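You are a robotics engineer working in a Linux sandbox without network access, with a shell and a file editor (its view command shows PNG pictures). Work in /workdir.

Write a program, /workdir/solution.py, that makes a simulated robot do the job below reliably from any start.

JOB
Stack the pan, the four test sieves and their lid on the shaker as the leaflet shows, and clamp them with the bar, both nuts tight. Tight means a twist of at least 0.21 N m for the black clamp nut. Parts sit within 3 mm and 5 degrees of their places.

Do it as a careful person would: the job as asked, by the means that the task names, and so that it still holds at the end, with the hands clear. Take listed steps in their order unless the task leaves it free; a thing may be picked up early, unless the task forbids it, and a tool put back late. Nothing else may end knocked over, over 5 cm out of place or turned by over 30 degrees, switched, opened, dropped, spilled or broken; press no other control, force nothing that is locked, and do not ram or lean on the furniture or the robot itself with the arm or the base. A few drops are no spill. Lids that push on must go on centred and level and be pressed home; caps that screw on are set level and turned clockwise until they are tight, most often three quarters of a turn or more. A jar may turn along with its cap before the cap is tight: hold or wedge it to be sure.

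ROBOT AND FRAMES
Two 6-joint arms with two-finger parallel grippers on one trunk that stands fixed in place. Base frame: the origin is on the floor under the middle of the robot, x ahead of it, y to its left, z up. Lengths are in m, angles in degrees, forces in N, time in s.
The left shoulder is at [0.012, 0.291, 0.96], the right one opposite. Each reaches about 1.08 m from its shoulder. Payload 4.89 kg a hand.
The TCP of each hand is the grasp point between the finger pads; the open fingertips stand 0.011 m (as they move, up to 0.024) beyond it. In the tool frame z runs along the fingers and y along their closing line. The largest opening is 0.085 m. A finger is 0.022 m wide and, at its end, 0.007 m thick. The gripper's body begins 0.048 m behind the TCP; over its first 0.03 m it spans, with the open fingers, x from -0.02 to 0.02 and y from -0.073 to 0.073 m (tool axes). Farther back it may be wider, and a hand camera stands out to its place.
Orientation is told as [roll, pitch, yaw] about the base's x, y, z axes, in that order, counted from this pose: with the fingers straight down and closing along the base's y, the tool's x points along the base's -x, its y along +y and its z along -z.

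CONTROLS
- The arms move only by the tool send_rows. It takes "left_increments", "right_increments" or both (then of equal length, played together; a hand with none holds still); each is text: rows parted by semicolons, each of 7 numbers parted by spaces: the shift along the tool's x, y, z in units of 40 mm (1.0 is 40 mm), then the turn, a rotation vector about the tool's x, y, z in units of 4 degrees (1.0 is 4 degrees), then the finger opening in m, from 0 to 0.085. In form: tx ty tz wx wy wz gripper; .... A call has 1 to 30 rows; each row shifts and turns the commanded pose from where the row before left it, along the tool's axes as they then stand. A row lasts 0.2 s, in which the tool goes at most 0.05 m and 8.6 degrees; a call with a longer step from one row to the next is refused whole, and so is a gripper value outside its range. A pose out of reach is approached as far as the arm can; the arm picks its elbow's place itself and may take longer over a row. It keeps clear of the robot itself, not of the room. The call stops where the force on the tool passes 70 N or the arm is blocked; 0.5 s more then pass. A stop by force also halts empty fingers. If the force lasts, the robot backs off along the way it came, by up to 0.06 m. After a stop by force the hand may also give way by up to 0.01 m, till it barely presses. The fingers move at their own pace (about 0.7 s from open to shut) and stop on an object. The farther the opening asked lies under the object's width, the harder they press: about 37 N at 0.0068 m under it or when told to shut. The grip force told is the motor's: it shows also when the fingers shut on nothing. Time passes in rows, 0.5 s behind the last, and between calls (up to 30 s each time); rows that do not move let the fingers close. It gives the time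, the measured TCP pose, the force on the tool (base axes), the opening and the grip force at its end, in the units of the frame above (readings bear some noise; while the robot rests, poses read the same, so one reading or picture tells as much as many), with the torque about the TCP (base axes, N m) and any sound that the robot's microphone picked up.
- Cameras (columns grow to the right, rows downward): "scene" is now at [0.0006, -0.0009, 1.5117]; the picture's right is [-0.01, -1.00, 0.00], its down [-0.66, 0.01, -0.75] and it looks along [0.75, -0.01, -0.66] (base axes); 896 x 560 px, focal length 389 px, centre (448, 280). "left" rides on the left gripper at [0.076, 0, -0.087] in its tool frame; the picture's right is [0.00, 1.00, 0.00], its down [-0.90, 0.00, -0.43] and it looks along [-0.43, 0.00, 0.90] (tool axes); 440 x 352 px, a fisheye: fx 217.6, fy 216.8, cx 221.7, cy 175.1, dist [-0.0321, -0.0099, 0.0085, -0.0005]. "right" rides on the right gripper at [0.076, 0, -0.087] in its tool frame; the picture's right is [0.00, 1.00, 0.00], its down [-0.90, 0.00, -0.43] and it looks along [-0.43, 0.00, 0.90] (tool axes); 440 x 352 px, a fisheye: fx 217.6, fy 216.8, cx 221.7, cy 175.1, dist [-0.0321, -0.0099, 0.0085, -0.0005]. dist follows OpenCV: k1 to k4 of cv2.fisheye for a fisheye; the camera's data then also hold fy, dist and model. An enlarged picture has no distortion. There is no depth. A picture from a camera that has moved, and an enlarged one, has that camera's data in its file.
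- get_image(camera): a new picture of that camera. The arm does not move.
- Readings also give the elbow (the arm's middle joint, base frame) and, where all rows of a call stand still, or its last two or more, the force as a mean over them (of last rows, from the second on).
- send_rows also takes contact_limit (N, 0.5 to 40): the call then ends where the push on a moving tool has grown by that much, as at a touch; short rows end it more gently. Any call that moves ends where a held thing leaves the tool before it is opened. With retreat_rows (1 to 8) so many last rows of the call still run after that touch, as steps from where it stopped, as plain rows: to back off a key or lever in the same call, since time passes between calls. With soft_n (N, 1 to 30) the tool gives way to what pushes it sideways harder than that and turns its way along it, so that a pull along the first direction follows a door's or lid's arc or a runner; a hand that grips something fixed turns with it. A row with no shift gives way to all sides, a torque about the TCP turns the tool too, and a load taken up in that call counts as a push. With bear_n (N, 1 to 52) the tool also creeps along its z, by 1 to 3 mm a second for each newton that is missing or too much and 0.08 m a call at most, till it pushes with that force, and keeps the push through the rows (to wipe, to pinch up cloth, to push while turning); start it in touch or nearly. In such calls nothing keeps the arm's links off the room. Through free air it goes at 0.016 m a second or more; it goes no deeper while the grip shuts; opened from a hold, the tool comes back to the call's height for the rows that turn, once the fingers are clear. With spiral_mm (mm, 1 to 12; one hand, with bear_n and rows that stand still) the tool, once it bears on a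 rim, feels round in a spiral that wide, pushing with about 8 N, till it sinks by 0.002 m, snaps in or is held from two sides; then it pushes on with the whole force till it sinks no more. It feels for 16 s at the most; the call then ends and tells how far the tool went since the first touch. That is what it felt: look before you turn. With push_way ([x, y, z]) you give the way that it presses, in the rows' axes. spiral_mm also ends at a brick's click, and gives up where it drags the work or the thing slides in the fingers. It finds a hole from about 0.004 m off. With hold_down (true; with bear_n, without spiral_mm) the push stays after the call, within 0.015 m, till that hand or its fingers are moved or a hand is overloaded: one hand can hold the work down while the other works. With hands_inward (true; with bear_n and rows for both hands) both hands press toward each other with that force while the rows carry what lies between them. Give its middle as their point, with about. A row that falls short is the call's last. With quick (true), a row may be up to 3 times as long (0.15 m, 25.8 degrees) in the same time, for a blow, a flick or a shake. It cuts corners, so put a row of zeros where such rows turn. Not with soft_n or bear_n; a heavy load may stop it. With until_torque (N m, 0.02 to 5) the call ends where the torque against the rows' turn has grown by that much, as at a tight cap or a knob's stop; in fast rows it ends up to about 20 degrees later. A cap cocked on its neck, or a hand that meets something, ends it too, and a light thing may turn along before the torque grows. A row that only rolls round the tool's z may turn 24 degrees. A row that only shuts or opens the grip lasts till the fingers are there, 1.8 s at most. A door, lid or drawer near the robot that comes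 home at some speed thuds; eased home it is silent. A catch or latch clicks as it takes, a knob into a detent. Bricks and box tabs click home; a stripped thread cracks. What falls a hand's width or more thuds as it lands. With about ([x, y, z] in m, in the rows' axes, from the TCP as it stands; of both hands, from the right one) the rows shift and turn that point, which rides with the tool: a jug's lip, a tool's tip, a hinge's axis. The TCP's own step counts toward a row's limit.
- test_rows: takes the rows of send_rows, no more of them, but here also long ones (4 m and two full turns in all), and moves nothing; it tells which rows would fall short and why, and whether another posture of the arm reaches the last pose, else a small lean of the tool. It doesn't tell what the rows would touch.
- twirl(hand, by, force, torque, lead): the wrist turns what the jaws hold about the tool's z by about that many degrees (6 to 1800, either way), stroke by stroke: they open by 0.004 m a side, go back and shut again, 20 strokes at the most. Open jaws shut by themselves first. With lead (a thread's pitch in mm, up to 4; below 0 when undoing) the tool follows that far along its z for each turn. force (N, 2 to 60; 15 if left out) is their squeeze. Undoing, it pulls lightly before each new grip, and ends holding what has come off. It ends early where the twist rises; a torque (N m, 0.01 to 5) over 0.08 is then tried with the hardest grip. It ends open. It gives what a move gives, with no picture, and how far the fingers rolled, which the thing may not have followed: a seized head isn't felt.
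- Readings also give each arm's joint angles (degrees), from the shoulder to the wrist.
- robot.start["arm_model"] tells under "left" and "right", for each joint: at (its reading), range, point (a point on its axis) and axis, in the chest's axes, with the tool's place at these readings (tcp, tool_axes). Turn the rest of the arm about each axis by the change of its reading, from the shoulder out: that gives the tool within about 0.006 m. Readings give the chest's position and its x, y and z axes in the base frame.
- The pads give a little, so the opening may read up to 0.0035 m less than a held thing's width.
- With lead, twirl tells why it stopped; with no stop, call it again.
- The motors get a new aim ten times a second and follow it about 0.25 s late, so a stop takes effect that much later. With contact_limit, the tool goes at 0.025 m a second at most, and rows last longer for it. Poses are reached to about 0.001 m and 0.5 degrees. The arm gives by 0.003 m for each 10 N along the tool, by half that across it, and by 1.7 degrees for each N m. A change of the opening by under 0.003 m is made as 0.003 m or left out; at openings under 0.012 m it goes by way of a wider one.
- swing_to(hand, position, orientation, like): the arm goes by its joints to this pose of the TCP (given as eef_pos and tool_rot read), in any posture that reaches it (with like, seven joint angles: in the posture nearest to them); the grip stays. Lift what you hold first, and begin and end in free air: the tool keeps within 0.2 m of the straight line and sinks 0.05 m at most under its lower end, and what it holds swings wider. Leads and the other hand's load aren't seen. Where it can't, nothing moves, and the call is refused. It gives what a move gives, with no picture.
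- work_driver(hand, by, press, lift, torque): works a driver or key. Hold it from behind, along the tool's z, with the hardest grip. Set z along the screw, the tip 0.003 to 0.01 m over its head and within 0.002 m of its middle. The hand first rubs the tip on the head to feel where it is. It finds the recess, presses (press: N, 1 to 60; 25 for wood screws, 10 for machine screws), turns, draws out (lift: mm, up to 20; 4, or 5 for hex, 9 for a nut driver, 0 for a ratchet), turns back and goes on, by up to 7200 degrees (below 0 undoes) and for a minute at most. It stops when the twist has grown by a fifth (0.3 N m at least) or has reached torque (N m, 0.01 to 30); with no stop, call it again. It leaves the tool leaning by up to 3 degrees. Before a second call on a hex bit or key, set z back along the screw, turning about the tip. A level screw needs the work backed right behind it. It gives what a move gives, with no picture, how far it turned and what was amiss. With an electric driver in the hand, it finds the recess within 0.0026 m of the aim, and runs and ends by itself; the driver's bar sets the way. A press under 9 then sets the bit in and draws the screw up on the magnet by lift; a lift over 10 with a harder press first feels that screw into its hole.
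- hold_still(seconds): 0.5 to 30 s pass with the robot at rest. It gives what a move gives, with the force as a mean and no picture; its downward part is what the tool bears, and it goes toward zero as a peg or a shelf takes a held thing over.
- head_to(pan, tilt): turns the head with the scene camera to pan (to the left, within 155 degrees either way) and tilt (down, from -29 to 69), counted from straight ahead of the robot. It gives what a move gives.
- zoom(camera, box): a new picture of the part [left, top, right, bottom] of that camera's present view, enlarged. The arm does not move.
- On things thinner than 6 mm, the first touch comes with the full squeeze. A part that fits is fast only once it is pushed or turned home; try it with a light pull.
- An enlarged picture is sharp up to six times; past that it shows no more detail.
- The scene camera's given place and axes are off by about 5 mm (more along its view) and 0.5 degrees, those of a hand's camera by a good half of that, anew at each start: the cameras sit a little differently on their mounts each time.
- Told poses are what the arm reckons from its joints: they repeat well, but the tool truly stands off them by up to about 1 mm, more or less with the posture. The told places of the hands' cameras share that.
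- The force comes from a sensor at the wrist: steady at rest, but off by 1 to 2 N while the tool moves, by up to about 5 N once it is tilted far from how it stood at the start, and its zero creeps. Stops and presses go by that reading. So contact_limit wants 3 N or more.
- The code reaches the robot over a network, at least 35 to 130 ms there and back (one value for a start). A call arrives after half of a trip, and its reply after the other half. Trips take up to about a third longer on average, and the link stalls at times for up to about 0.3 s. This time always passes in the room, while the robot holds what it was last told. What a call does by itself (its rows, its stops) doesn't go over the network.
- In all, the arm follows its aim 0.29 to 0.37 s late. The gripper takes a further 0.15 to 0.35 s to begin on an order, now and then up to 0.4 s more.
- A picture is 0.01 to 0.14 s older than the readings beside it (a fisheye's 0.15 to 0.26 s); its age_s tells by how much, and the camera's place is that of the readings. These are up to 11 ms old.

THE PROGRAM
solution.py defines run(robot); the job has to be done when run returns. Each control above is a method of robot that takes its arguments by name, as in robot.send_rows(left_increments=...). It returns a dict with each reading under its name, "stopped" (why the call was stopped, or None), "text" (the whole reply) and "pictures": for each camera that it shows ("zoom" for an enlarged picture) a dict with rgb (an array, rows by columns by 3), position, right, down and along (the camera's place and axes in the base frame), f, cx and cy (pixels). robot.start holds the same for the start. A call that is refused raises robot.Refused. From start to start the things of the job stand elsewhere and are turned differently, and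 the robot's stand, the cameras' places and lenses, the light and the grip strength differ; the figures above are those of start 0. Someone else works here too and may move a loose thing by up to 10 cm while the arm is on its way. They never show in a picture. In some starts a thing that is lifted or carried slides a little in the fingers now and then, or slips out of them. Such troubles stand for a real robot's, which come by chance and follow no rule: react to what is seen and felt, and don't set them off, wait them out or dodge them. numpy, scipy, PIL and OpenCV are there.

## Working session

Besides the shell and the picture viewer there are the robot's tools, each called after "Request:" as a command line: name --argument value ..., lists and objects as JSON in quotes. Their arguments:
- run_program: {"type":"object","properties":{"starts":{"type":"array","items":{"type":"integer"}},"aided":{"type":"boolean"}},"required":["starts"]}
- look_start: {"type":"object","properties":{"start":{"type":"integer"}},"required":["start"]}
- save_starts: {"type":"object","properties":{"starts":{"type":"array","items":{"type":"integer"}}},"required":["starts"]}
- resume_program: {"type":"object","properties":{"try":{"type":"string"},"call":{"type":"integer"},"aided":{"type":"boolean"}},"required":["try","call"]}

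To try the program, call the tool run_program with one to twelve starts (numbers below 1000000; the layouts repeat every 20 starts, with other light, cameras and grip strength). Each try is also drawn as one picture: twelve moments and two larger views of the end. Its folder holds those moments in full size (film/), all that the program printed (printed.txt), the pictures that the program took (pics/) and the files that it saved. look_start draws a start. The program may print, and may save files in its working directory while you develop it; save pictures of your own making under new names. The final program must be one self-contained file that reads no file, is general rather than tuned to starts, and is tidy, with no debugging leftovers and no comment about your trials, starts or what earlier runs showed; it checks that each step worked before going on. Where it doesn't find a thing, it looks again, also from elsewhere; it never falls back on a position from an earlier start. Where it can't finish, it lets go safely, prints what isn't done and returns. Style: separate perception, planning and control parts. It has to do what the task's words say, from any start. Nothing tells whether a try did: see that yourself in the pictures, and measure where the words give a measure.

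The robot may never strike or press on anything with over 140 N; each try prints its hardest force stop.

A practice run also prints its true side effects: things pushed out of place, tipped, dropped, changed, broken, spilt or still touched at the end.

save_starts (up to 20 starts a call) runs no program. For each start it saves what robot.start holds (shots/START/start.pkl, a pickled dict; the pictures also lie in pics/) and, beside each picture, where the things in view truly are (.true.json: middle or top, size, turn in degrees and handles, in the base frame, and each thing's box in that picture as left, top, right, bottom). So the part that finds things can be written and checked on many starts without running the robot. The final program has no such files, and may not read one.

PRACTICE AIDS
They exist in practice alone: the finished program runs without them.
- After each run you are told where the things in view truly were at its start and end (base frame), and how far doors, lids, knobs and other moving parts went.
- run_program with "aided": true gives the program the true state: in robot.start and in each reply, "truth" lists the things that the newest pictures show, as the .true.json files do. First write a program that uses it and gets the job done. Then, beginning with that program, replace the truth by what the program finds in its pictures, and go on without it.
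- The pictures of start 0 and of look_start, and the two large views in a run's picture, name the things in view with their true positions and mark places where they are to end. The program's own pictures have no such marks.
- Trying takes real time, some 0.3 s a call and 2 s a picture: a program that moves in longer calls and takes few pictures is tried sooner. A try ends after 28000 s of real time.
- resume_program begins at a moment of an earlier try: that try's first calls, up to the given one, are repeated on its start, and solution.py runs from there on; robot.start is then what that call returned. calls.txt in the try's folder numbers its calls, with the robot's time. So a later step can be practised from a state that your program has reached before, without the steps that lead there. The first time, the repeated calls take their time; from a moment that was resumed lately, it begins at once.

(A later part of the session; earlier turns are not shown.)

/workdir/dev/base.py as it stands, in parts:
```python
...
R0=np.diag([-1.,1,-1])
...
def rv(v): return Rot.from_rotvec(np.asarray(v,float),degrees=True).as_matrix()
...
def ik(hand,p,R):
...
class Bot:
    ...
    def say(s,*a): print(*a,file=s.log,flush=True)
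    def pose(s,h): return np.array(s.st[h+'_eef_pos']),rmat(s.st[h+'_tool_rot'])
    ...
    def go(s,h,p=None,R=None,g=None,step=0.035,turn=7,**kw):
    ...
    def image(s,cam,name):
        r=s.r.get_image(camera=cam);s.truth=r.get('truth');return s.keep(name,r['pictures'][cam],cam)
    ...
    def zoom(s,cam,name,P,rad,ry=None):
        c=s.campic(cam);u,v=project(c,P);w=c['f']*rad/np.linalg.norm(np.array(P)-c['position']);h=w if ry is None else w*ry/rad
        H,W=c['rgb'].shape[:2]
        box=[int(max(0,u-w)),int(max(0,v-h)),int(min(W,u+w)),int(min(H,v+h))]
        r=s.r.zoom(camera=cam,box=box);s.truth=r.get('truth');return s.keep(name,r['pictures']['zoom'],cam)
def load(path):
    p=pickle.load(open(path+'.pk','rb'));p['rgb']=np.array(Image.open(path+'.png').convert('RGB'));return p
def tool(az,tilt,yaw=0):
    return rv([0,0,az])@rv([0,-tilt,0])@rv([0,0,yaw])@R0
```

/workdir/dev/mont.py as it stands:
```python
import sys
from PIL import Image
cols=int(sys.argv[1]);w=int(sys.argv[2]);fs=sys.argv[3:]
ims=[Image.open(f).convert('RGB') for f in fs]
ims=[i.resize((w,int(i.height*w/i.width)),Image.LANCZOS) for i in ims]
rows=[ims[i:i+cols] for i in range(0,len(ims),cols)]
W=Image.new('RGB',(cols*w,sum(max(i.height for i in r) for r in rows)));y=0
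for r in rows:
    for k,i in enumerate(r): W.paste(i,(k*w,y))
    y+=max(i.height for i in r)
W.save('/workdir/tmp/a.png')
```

View /workdir/tmp/a.png

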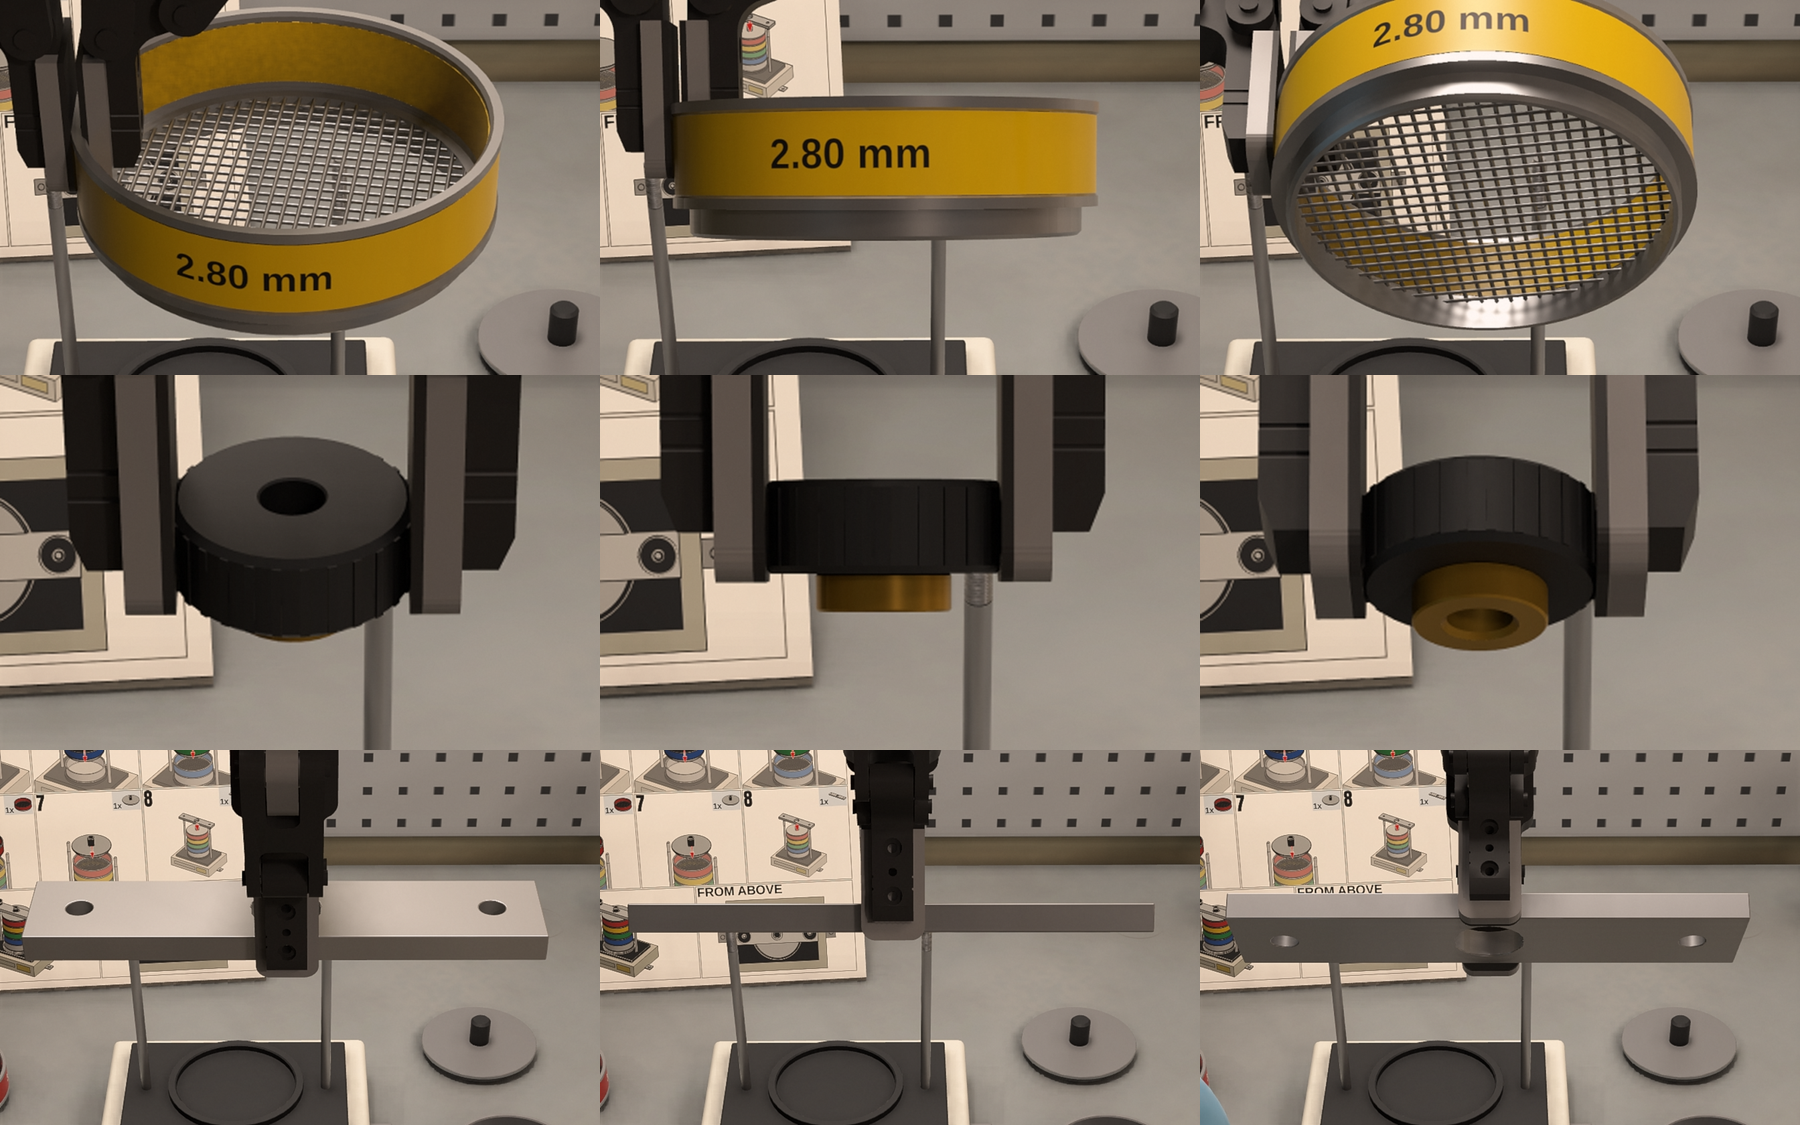

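```bash
cd /workdir; d=runs/004_start0; grep -m1 "stopped in row" $d/log.txt | cut -c130-700; python3 dev/mont.py 3 480 $d/{sieve,nut,bar}_h.png $d/{sieve,nut,bar}_hz.png
cat > dev/e4.py <<'EOF'
def run(robot):
    b=Bot(robot)
    C=np.array([0.885,0.057,0.79])
    def view(h,name,az,tilt,yaw,dist,target=C,rads=(0.13,)):
        R=tool(az,tilt,yaw);along=R@np.array([-0.43,0,0.903]);p=target-dist*along-R@np.array([0.076,0,-0.087])
        b.say(name,ik(h,p,R)[0])
        b.go(h,p,R);b.go(h,p,R);b.image(h,name+'_f')
        for k,r in enumerate(rads): b.zoom(h,f'{name}_{k}',target,r)
    def tips(h,name):
        for s,n in((1,'l'),(-1,'r')):
            try: b.zoom(h,name+'_t'+n,[0.885,0.057+s*0.072,0.945],0.025)
            except robot.Refused as e: b.say(e)
    b.go('right',[0.5,-0.6,1.15],R0)
    for h,s in(('left',1),('right',-1)):
        T=C+[0,0,0.03]
        view(h,h+'0',0,0,0,0.33,T);tips(h,h+'0')
        view(h,h+'1',0,25,0,0.30,T);tips(h,h+'1')
        view(h,h+'2',-s*25,15,-s*65,0.33,T);tips(h,h+'2')
        view(h,h+'3',-s*25,0,0,0.33,T);tips(h,h+'3')
        view(h,h+'4',-s*25,28,s*80,0.33,T);tips(h,h+'4')
        if h=='left':
            b.go(h,[0.8,0.1,1.05],tool(-25,10,0))
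            b.say('fine')
            for d in ([0.3,0,0],)*5+([-0.3,0,0],)*5+([0,0.3,0],)*5+([0,-0.3,0],)*5+([0,0,0],)*3+([0,0,-.3],)*5:
                p0,R=b.pose(h);t=R.T@np.array(d)/40
                b.st=robot.send_rows(left_increments='%f %f %f 0 0 0 0.085'%tuple(t))
                b.say(d,np.round((b.pose(h)[0]-p0)*1000,1),b.st['left_tool_rot'],b.st['left_joint angles'])
        b.go(h,[0.5,s*0.6,1.15],R0)
EOF
cat dev/base.py dev/e4.py > solution.py
```

```text
p: stopped in row 27 (left hand): the force on the tool changed by as much as was asked; the commanded pose now lies on the row's line, as far along as the tool got ["stopped in row 27 (left hand): the force on the tool changed by as much as was asked; the commanded pose now lies on the row's line, as far along as the tool got"]
```

View /workdir/tmp/a.png

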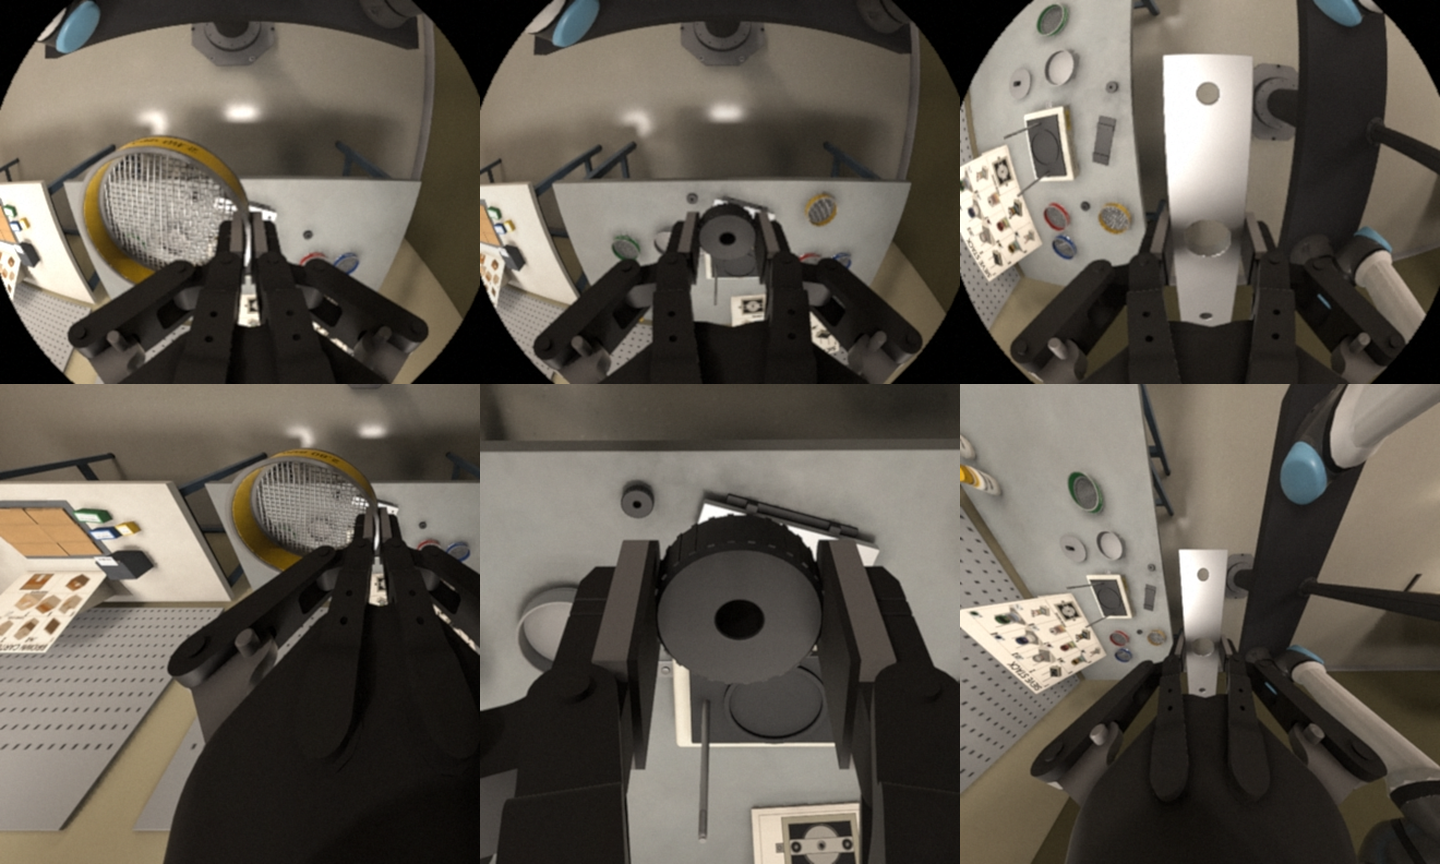

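Request:
run_program --starts '[0]' --aided true

```text
start 0: the program ran to its end; ended at 88 s after 92 calls; force stops 0; side effects: none; picture: runs/005_start0/film.png
truly, at the start (base frame, m): steel catch pan middle [0.812, -0.174, 0.756], turned -88.0 degrees; blue test sieve middle [0.943, 0.441, 0.756], turned -90.0 degrees; green test sieve middle [0.849, -0.339, 0.756], turned -100.0 degrees; yellow test sieve middle [0.695, 0.302, 0.756], turned -99.0 degrees; red test sieve middle [0.927, 0.305, 0.756], turned -97.0 degrees; sieve lid middle [0.994, -0.167, 0.757], turned -74.0 degrees; clamp bar middle [0.696, 0.059, 0.758], turned -107.0 degrees; black clamp nut middle [0.795, 0.263, 0.748], turned 6.0 degrees; black clamp nut middle [0.655, -0.09, 0.748], turned 26.0 degrees
truly, at the end (base frame, m): steel catch pan middle [0.812, -0.174, 0.756], turned -88.0 degrees; blue test sieve middle [0.943, 0.441, 0.756], turned -90.0 degrees; green test sieve middle [0.849, -0.339, 0.756], turned -100.0 degrees; yellow test sieve middle [0.695, 0.302, 0.756], turned -99.0 degrees; red test sieve middle [0.927, 0.305, 0.756], turned -97.0 degrees; sieve lid middle [0.994, -0.167, 0.757], turned -74.0 degrees; clamp bar middle [0.696, 0.059, 0.758], turned -107.0 degrees; black clamp nut middle [0.795, 0.263, 0.748], turned 6.0 degrees; black clamp nut middle [0.655, -0.09, 0.748], turned 26.0 degrees
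```

```bash
cd /workdir; d=$(ls -d runs/*_start0 | tail -1); sed 's/stop: None//; s/ F \[.*err/ err/' $d/log.txt | cut -c1-150;  python3 dev/mont.py 5 380 $d/left?_0.png $d/right?_0.png $d/left?_tl.png $d/right?_tr.png
```

```text
2.7 right [0.4998, -0.5998, 1.1501] [0.1, -0.1, 0.0] err [-0.2  0.2  0.1] 0.14  []
left0 0.7949028607680566
5.8 left [0.8177, 0.0562, 1.031] [0.0, 0.1, 0.0] err [-1.4 -0.8  0. ] 0.10  []
6.7 left [0.8196, 0.057, 1.0299] [0.0, 0.0, 0.0] err [ 0.5  0.  -1.1] 0.00  []
left1 0.6217863754631145
9.1 left [0.7599, 0.0576, 0.965] [0.0, -25.2, 0.0] err [0.7 0.6 0.7] 0.20  []
10.0 left [0.7589, 0.0571, 0.9638] [0.0, -25.2, -0.1] err [-0.3  0.1 -0.5] 0.22  []
left2 0.7043160246028013
14.2 left [0.8365, 0.1455, 1.0164] [13.2, -6.5, -90.5] err [ 0.1 -0.1 -0.2] 0.54  []
15.1 left [0.8365, 0.1451, 1.0164] [13.8, -6.0, -91.1] err [ 0.1 -0.5 -0.2] 0.46  []
left3 0.7893356466407414
18.7 left [0.8256, 0.0846, 1.0308] [0.2, 0.0, -24.6] err [ 0.3 -0.3 -0.2] 0.45  []
19.6 left [0.8255, 0.085, 1.0313] [-0.3, -0.2, -25.2] err [0.2 0.1 0.3] 0.41  []
left4 0.6143224816226903
23.8 left [0.7582, 0.0452, 1.0008] [-27.6, -4.8, 56.2] err [-0.4  0.9 -0.1] 0.14  []
24.7 left [0.7591, 0.044, 1.0008] [-27.5, -4.8, 56.1] err [ 0.5 -0.3 -0.1] 0.19  []
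28.6 left [0.8001, 0.1003, 1.0498] [-0.4, -10.1, -25.0] err [ 0.1  0.3 -0.2] 0.41  []
fine
[0.3, 0, 0] [ 0.1 -0.1  0.2] [-0.4, -10.2, -24.9] [13.1, 38.0, 0.0, 55.4, 103.3, 87.6, -11.6]
[0.3, 0, 0] [0. 0. 0.] [-0.4, -10.2, -24.9] [13.1, 38.0, 0.0, 55.4, 103.3, 87.6, -11.6]
[0.3, 0, 0] [0.7 0.  0.1] [-0.4, -10.2, -24.9] [13.0, 38.2, 0.0, 55.1, 103.2, 87.6, -11.6]
[0.3, 0, 0] [ 0.1 -0.1  0. ] [-0.4, -10.2, -24.9] [13.0, 38.2, 0.0, 55.2, 103.2, 87.6, -11.6]
[0.3, 0, 0] [ 0.   0.  -0.1] [-0.4, -10.2, -24.9] [13.0, 38.2, 0.0, 55.2, 103.2, 87.6, -11.6]
[-0.3, 0, 0] [0.  0.  0.1] [-0.4, -10.2, -24.9] [13.0, 38.2, 0.0, 55.2, 103.2, 87.6, -11.6]
[-0.3, 0, 0] [0. 0. 0.] [-0.4, -10.2, -24.9] [13.0, 38.2, 0.0, 55.2, 103.2, 87.6, -11.6]
[-0.3, 0, 0] [-0.9 -0.1 -0.2] [-0.4, -10.2, -24.9] [13.1, 38.1, 0.0, 55.4, 103.3, 87.6, -11.6]
[-0.3, 0, 0] [-0.1 -0.1  0.2] [-0.4, -10.2, -24.9] [13.1, 38.0, 0.0, 55.4, 103.3, 87.6, -11.6]
[-0.3, 0, 0] [ 0.   0.  -0.1] [-0.4, -10.2, -24.9] [13.1, 38.0, 0.0, 55.4, 103.3, 87.6, -11.6]
[0, 0.3, 0] [0. 0. 0.] [-0.4, -10.2, -24.9] [13.1, 38.0, 0.0, 55.4, 103.3, 87.6, -11.6]
[0, 0.3, 0] [0. 0. 0.] [-0.4, -10.2, -24.9] [13.1, 38.0, 0.0, 55.4, 103.3, 87.6, -11.6]
[0, 0.3, 0] [0.  1.2 0. ] [-0.4, -10.2, -24.9] [13.0, 38.0, 0.0, 55.5, 103.4, 87.6, -11.7]
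[0, 0.3, 0] [ 0.  -0.1 -0.1] [-0.4, -10.2, -24.9] [13.0, 38.0, 0.0, 55.5, 103.4, 87.6, -11.7]
[0, 0.3, 0] [0. 0. 0.] [-0.4, -10.2, -24.9] [13.0, 38.0, 0.0, 55.5, 103.4, 87.6, -11.7]
[0, -0.3, 0] [0. 0. 0.] [-0.4, -10.2, -24.9] [13.0, 38.0, 0.0, 55.5, 103.4, 87.6, -11.7]
[0, -0.3, 0] [0. 0. 0.] [-0.4, -10.2, -24.9] [13.0, 38.0, 0.0, 55.5, 103.4, 87.6, -11.7]
[0, -0.3, 0] [0. 0. 0.] [-0.4, -10.2, -24.9] [13.0, 38.0, 0.0, 55.5, 103.4, 87.6, -11.7]
[0, -0.3, 0] [-0.2 -1.   0.2] [-0.4, -10.2, -24.9] [13.1, 38.0, 0.0, 55.4, 103.3, 87.6, -11.6]
[0, -0.3, 0] [0. 0. 0.] [-0.4, -10.2, -24.9] [13.1, 38.0, 0.0, 55.4, 103.3, 87.6, -11.6]
[0, 0, 0] [0. 0. 0.] [-0.4, -10.2, -24.9] [13.1, 38.0, 0.0, 55.4, 103.3, 87.6, -11.6]
[0, 0, 0] [0. 0. 0.] [-0.4, -10.2, -24.9] [13.1, 38.0, 0.0, 55.4, 103.3, 87.6, -11.6]
[0, 0, 0] [0.1 0.  0. ] [-0.4, -10.2, -24.9] [13.1, 38.0, 0.0, 55.4, 103.3, 87.6, -11.6]
[0, 0, -0.3] [-0.1  0.   0. ] [-0.4, -10.2, -24.9] [13.1, 38.0, 0.0, 55.4, 103.3, 87.6, -11.6]
[0, 0, -0.3] [ 0.2  0.  -1.2] [-0.4, -10.2, -24.9] [13.1, 38.1, 0.0, 55.5, 103.5, 87.6, -11.6]
[0, 0, -0.3] [-0.1  0.   0. ] [-0.4, -10.2, -24.9] [13.1, 38.1, 0.0, 55.5, 103.5, 87.6, -11.6]
[0, 0, -0.3] [0.1 0.  0. ] [-0.4, -10.2, -24.9] [13.1, 38.1, 0.0, 55.5, 103.5, 87.6, -11.6]
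[0, 0, -0.3] [ 0.2  0.  -0.8] [-0.4, -10.2, -24.9] [13.1, 38.1, 0.0, 55.7, 103.6, 87.6, -11.6]
57.6 left [0.5003, 0.6006, 1.1533] [0.0, 0.2, -0.3] err [0.3 0.6 3.3] 0.36  []
right0 0.8464497462833331
62.6 right [0.8015, 0.0232, 1.0365] [0.0, -0.2, 0.0] err [-17.6 -33.8   5.5] 0.20  []
63.5 right [0.8012, 0.0244, 1.0366] [0.1, -0.3, 0.0] err [-17.9 -32.6   5.6] 0.32  []
right1 0.6853932864658049
66.1 right [0.7597, 0.0563, 0.9646] [0.0, -24.9, 0.0] err [ 0.5 -0.7  0.3] 0.10  []
67.0 right [0.7597, 0.0576, 0.9634] [0.0, -24.8, 0.0] err [ 0.5  0.6 -0.9] 0.20  []
right2 0.746153639161339
71.1 right [0.8361, -0.0321, 1.0177] [-14.1, -6.4, 91.0] err [-0.3 -0.5  1.1] 0.50  []
72.0 right [0.8363, -0.0319, 1.0161] [-13.5, -6.3, 90.9] err [-0.1 -0.3 -0.5] 0.22  []
right3 0.8378264251131005
75.4 right [0.8258, 0.0165, 1.0277] [-2.0, -2.9, 37.5] err [  0.5 -12.6  -3.3] 12.94  []
76.2 right [0.8246, 0.0175, 1.0273] [-2.0, -2.9, 36.6] err [ -0.7 -11.6  -3.7] 12.07  []
right4 0.6738414998720229
80.7 right [0.7589, 0.0695, 1.0012] [27.5, -4.5, -56.2] err [ 0.3 -0.2  0.3] 0.23  []
81.6 right [0.7588, 0.0696, 1.001] [27.4, -4.5, -56.0] err [ 0.2 -0.1  0.1] 0.32  []
87.5 right [0.4972, -0.6, 1.1481] [0.3, -0.3, -0.2] err [-2.8  0.  -1.9] 0.47  []
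```

View /workdir/tmp/a.png

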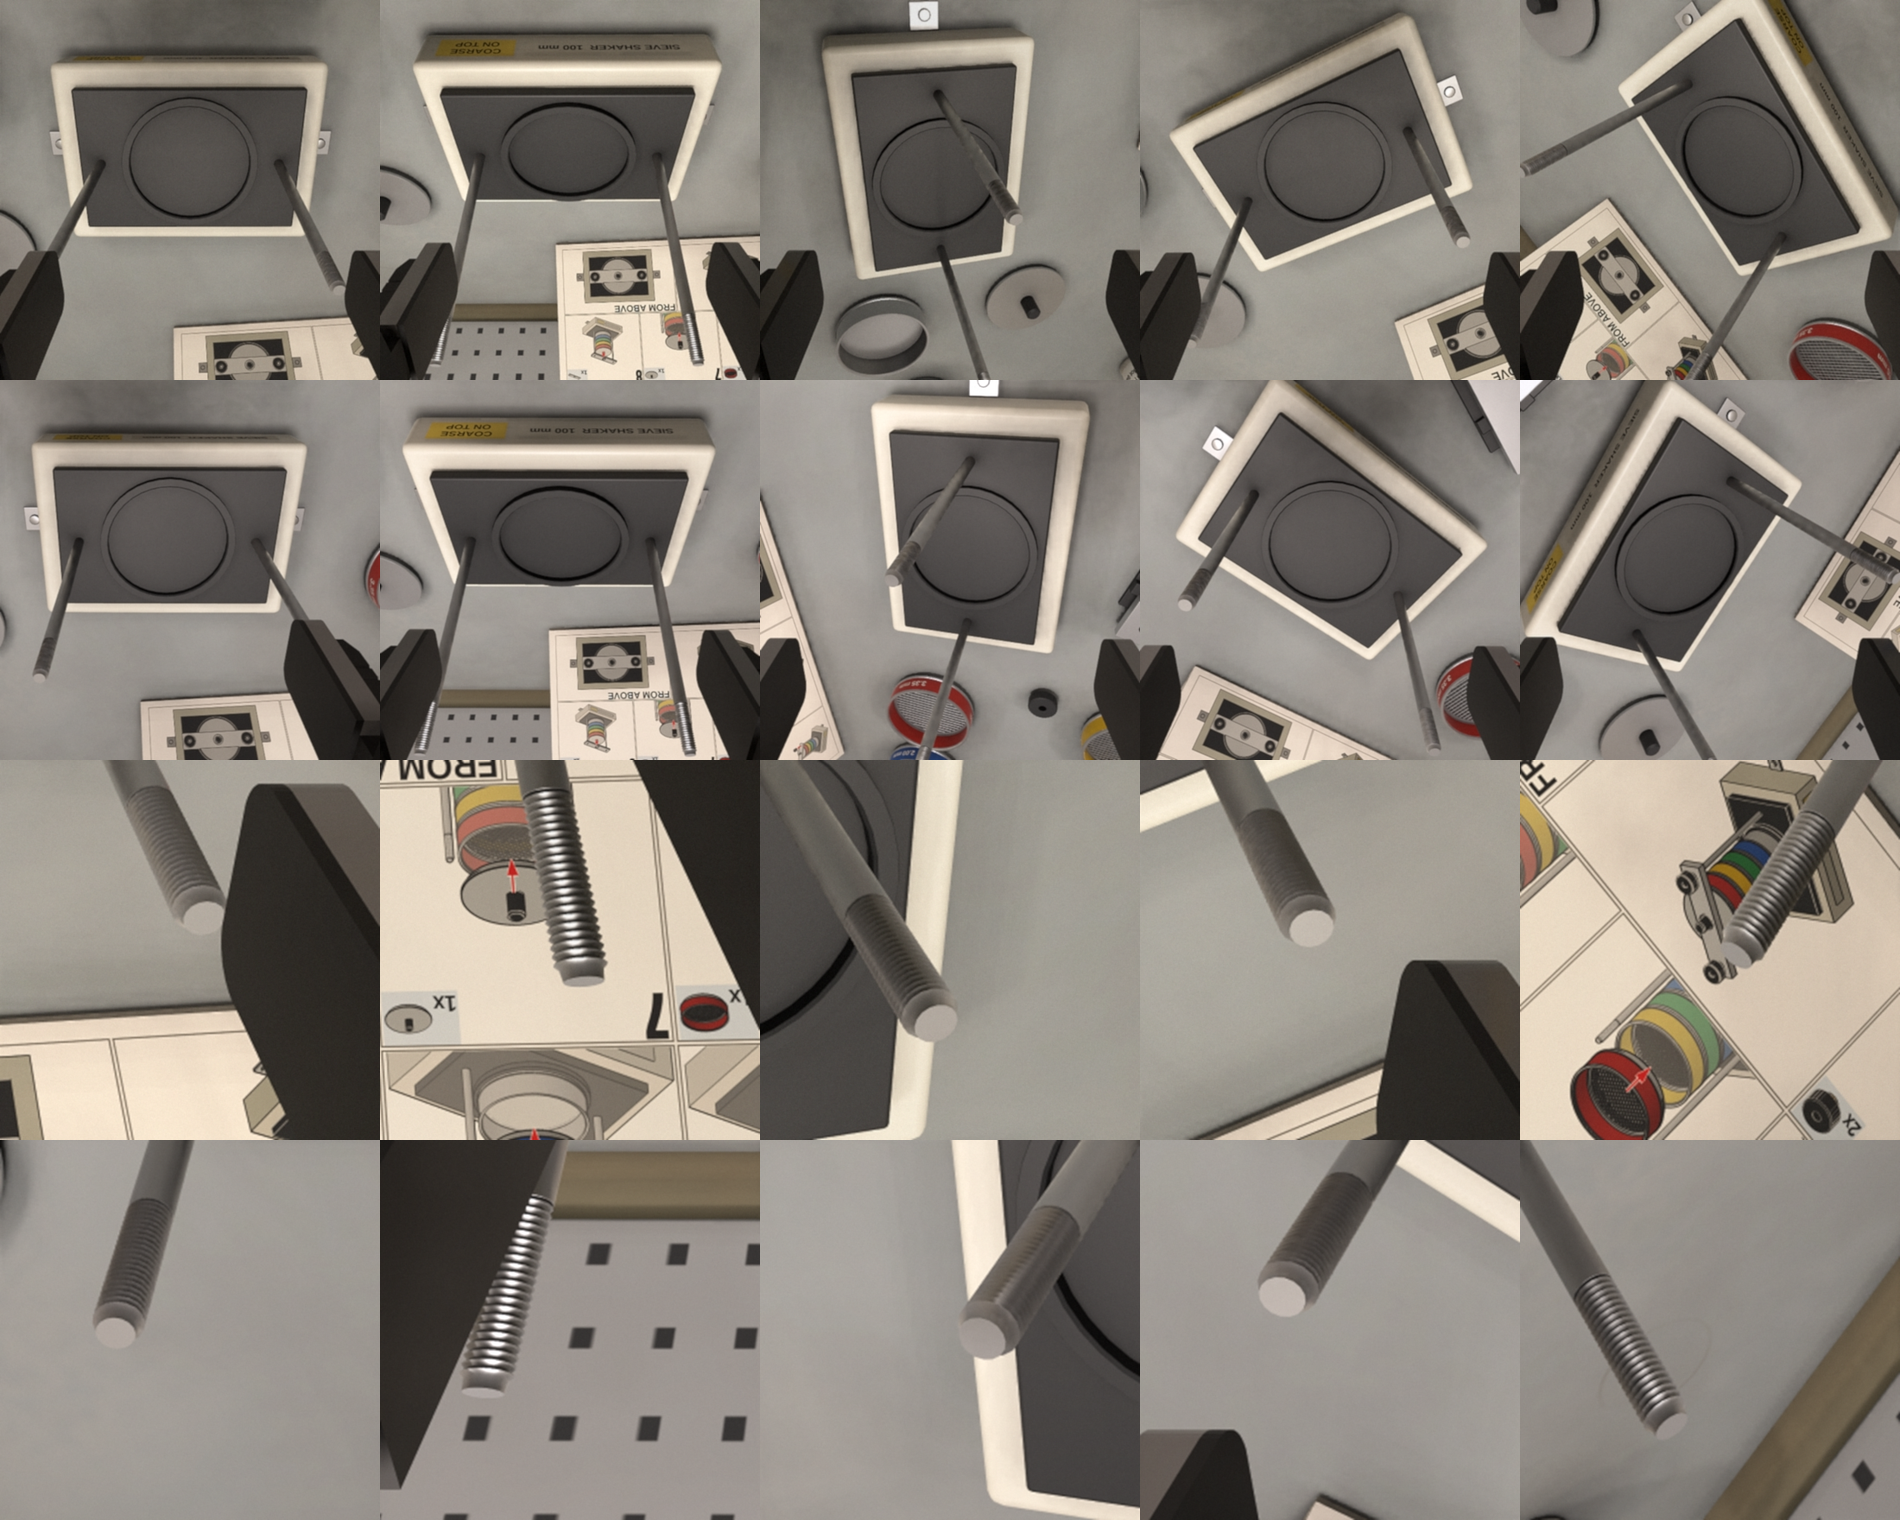

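```bash
cd /workdir; cat > dev/ba.py <<'EOF'
import sys;sys.path.insert(0,'/workdir/dev')
from base import *
from scipy.optimize import least_squares
from scipy.ndimage import map_coordinates, gaussian_filter1d
np.set_printoptions(precision=4,suppress=True,linewidth=200)
OFF=float(sys.argv[1]) if len(sys.argv)>1 else 0.5
D='runs/005_start0/'
views=[]
import os
for h in('left','right'):
    for i in range(5):
        for k in('0','tl','tr'):
            if os.path.exists(D+f'{h}{i}_{k}.pk'):
                v=load(D+f'{h}{i}_{k}');v['name']=f'{h}{i}_{k}';v['g']=cv2.GaussianBlur(cv2.cvtColor(v['rgb'],cv2.COLOR_RGB2GRAY).astype(np.float32),(0,0),0.7);views.append(v)
P=dict(x=.885,y=.057,yaw=0,zt=.792,zb=.784,a=.065,b=.09,ri=.05,ro=.056,zr=.797,s=.072,rr=.004,ztip=.953,rt=.003,rx=0,ry=0,tx=0,ty=0)
for h in'lr':
    for k in range(6): P[h+str(k)]=0
P.update(dx=0,dy=0,dz=0)
def cam(v,P):
    m=np.array([P[v['cam'][0]+str(k)] for k in range(6)]);A=np.c_[v['right'],v['down'],v['along']];U,_,Vt=np.linalg.svd(A);A=U@Vt
    pos=v['position']+A@m[:3]
    if v['cam']=='right': pos=pos+np.array([P['dx'],P['dy'],P['dz']])
    return pos,A@Rot.from_rotvec(m[3:]).as_matrix()
def proj(v,P,X):
    p,A=cam(v,P);d=(X-p)@A;return np.c_[v['cx']+v['f']*d[:,0]/d[:,2]-OFF,v['cy']+v['f']*d[:,1]/d[:,2]-OFF]
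def model(v,P,eye):
    pts=[];out=[];pol=[];tan=[];kind=[]
    def add(X,T,O,p,k): n=len(X);pts.append(X);tan.append(np.broadcast_to(T,X.shape));out.append(np.broadcast_to(O,X.shape));pol.extend([p]*n);kind.extend([k]*n)
    t=np.linspace(-.9,.9,30)[:,None];ex,ey,ez=np.eye(3)
    if v['name'].endswith('_0'):
        for n,l,u,w in((ex,P['a'],ey,P['b']),(-ex,P['a'],ey,P['b']),(ey,P['b'],ex,P['a']),(-ey,P['b'],ex,P['a'])):
            side=eye@n>(.065 if n[0] else .09)
            if not side and (-eye@n+.065)/(eye[2]-.79)>0.65: continue
            add(n*l+t*u*w+ez*(P['zb'] if side else P['zt']),u,n,1,'pb' if side else 'pt')
        an=np.linspace(0,2*np.pi,90,endpoint=False);n=np.c_[np.cos(an),np.sin(an),0*an];T=np.c_[-np.sin(an),np.cos(an),0*an]
        c=np.array([P['rx'],P['ry'],0])
        far=(n@eye-.05)/(eye[2]-.79)<-.25;near=(n@eye-.056)/(eye[2]-.79)>.25
        add(c+n[far]*P['ri']+ez*P['zr'],T[far],n[far],1,'ri');add(c+n[far]*P['ri']+ez*P['zt'],T[far],n[far],-1,'rib')
        add(c+n[near]*P['ro']+ez*P['zr'],T[near],n[near],-1,'ro')
    else:
        s=1 if v['name'][-1]=='l' else -1
        an=np.linspace(0,2*np.pi,40,endpoint=False);n=np.c_[np.cos(an),np.sin(an),0*an];T=np.c_[-np.sin(an),np.cos(an),0*an]
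        if v['name'][-4]!='1' and v['name'] not in('left0_tr','left3_tr','right0_tl','right3_tl'):
            add(np.array([P['tx'],P['ty']+s*P['s'],P['ztip']])+n*P['rt'],T,n,-1,'tip')
    if not pts: return None
    R=rv([0,0,P['yaw']]);c=np.array([P['x'],P['y'],0])
    return np.vstack(pts)@R.T+c,np.vstack(tan)@R.T,np.vstack(out)@R.T,np.array(pol),np.array(kind)
def stage(free,reach,kinds,tipreach=None):
    obs=[]
    for v in views:
        eye=cam(v,P)[0]-[P['x'],P['y'],0];m=model(v,P,eye)
        if m is None: continue
        X,T,O,pol,kind=m;uv=proj(v,P,X);t=proj(v,P,X+T*1e-4)-uv;n=np.c_[t[:,1],-t[:,0]];n/=np.linalg.norm(n,axis=1)[:,None]
        n*=np.sign(((proj(v,P,X+O*1e-4)-uv)*n).sum(1))[:,None]
        r=reach if v['name'].endswith('_0') or not tipreach else tipreach
        s=np.arange(-r,r+.01,.25);q=uv[:,None]+s[None,:,None]*n[:,None]
        I=map_coordinates(v['g'],[q[...,1],q[...,0]],order=1,cval=np.nan);G=gaussian_filter1d(I,2,axis=1,order=1,mode='nearest')*4*pol[:,None]
        ok=np.isfinite(G).all(1)&np.isin(kind,kinds);G=np.nan_to_num(G);k=G.argmax(1);ok&=(k>0)&(k<len(s)-1)&(G.max(1)>3)
        obs.append((v,eye,ok,n,uv+s[k][:,None]*n,kind))
    def res(x,det=False):
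        Q=dict(P);Q.update(zip(free,x));r=[]
        for v,eye,ok,n,e,kind in obs:
            r.append(((proj(v,Q,model(v,Q,eye)[0])-e)*n).sum(1)[ok]*(1 if v['name'].endswith('_0') else .25))
            if det and ok.any(): print(v['name'],' '.join('%s %d %.2f'%(k,(kind[ok]==k).sum(),np.median(abs(r[-1][kind[ok]==k]))) for k in sorted(set(kind[ok]))))
        return np.concatenate(r)
    o=least_squares(res,[P[k] for k in free],loss='cauchy',f_scale=max(.3,reach/8),x_scale=[1 if k=='yaw' else .01 for k in free])
    P.update(zip(free,o.x));return lambda:res(o.x,True)
cal=[h+str(k) for h in'lr' for k in range(6)]
base=['x','y','yaw','zt','zb','a','b']
stage(base,14,['pt','pb']);stage(base+[c for c in cal if c[1]<'3'],8,['pt','pb']);stage(base+cal,4,['pt','pb'])
stage(['ri','ro'],8,['ri','ro']);stage(['ri','ro','zr'],3,['ri','ro','rib'])
print({k:round(float(x),4) for k,x in P.items()})
best=[]
for z in np.arange(.945,.965,.0005):
  for s_ in np.arange(.070,.074,.0005):
    sc=0;Q=dict(P,ztip=z,s=s_)
    for v in views:
        if v['name'].endswith('_0'): continue
        m=model(v,Q,None)
        if m is None: continue
        a=proj(v,Q,m[0]-m[2]*.0007);b=proj(v,Q,m[0]+m[2]*.0007)
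        sc+=np.clip(map_coordinates(v['g'],a.T[::-1],order=1)-map_coordinates(v['g'],b.T[::-1],order=1),-20,20).mean()
    best.append((sc,z,s_))
_,P['ztip'],P['s']=max(best)
allk=['pt','pb','ri','ro','rib','tip'];fr=base+cal+['ri','ro','zr','s','ztip','rt','rx','ry','tx','ty','dx','dy','dz']
stage(fr,3,allk,10);stage(fr,2,allk,5);f=stage(fr,2,allk,4);f()
print({k:round(float(x),4) for k,x in P.items()})
pickle.dump(P,open('tmp/P.pk','wb'))
EOF
python3 dev/ba.py 0.5; python3 dev/ba.py 0 | tail -1
```

```text
{'x': 0.8745, 'y': 0.0509, 'yaw': 0.2635, 'zt': 0.7887, 'zb': 0.785, 'a': 0.0608, 'b': 0.0904, 'ri': 0.0492, 'ro': 0.0521, 'zr': 0.7963, 's': 0.072, 'rr': 0.004, 'ztip': 0.953, 'rt': 0.003, 'rx': 0.0, 'ry': 0.0, 'tx': 0.0, 'ty': 0.0, 'l0': -0.0019, 'l1': 0.0032, 'l2': 0.0055, 'l3': 0.0069, 'l4': -0.0062, 'l5': -0.0053, 'r0': -0.002, 'r1': -0.0008, 'r2': 0.0094, 'r3': 0.0062, 'r4': 0.0114, 'r5': -0.0018, 'dx': 0.0, 'dy': 0.0, 'dz': 0.0}
left0_0 pb 30 0.06 pt 86 0.24 ri 38 0.26 rib 38 0.29
left0_tl tip 40 0.20
left1_0 pb 30 1.32 pt 60 0.25 ri 44 0.24 rib 44 0.48 ro 30 0.29
left2_0 pb 30 0.15 pt 57 0.21 ri 36 0.21 rib 39 0.25 ro 21 0.09
left2_tl tip 34 0.08
left2_tr tip 17 0.22
left3_0 pb 30 0.21 pt 87 0.03 ri 38 0.27 rib 38 0.25
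left3_tl tip 40 0.33
left4_0 pb 30 0.27 pt 58 0.03 ri 42 0.25 rib 42 0.21 ro 25 0.21
left4_tl tip 26 0.06
left4_tr tip 40 0.06
right0_0 pb 30 0.41 pt 89 0.01 ri 38 0.27 rib 38 0.26 ro 12 0.05
right0_tr tip 35 0.03
right1_0 pb 30 1.13 pt 60 0.04 ri 44 0.01 rib 44 0.71 ro 30 0.52
right2_0 pb 30 0.17 pt 58 0.52 ri 37 0.21 rib 35 0.26 ro 19 0.19
right2_tl tip 38 0.21
right2_tr tip 24 0.61
right3_0 pb 30 0.20 pt 86 0.46 ri 38 0.23 rib 38 0.28 ro 8 0.44
right3_tr tip 40 0.08
right4_0 pb 30 0.17 pt 59 0.21 ri 42 0.27 rib 42 0.40 ro 26 0.04
right4_tl tip 40 0.05
right4_tr tip 35 0.10
{'x': 0.8745, 'y': 0.0519, 'yaw': 0.1617, 'zt': 0.7927, 'zb': 0.7845, 'a': 0.0615, 'b': 0.0914, 'ri': 0.0499, 'ro': 0.0551, 'zr': 0.7979, 's': 0.0738, 'rr': 0.004, 'ztip': 0.957, 'rt': 0.003, 'rx': 0.0002, 'ry': -0.0, 'tx': 0.0002, 'ty': -0.0, 'l0': -0.0031, 'l1': 0.0012, 'l2': -0.0033, 'l3': -0.0027, 'l4': -0.0004, 'l5': -0.0001, 'r0': -0.0001, 'r1': 0.0007, 'r2': 0.0, 'r3': 0.0054, 'r4': 0.0017, 'r5': -0.0047, 'dx': -0.0003, 'dy': 0.0025, 'dz': -0.0008}
{'x': 0.8746, 'y': 0.0519, 'yaw': 0.1594, 'zt': 0.7923, 'zb': 0.7844, 'a': 0.0615, 'b': 0.0913, 'ri': 0.0498, 'ro': 0.055, 'zr': 0.7976, 's': 0.0737, 'rr': 0.004, 'ztip': 0.9568, 'rt': 0.003, 'rx': 0.0002, 'ry': -0.0, 'tx': 0.0001, 'ty': 0.0, 'l0': -0.0035, 'l1': 0.001, 'l2': -0.0027, 'l3': -0.0039, 'l4': 0.0017, 'l5': 0.0, 'r0': -0.0003, 'r1': 0.0005, 'r2': 0.0005, 'r3': 0.0042, 'r4': 0.0033, 'r5': -0.0045, 'dx': -0.0003, 'dy': 0.0025, 'dz': -0.001}
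```

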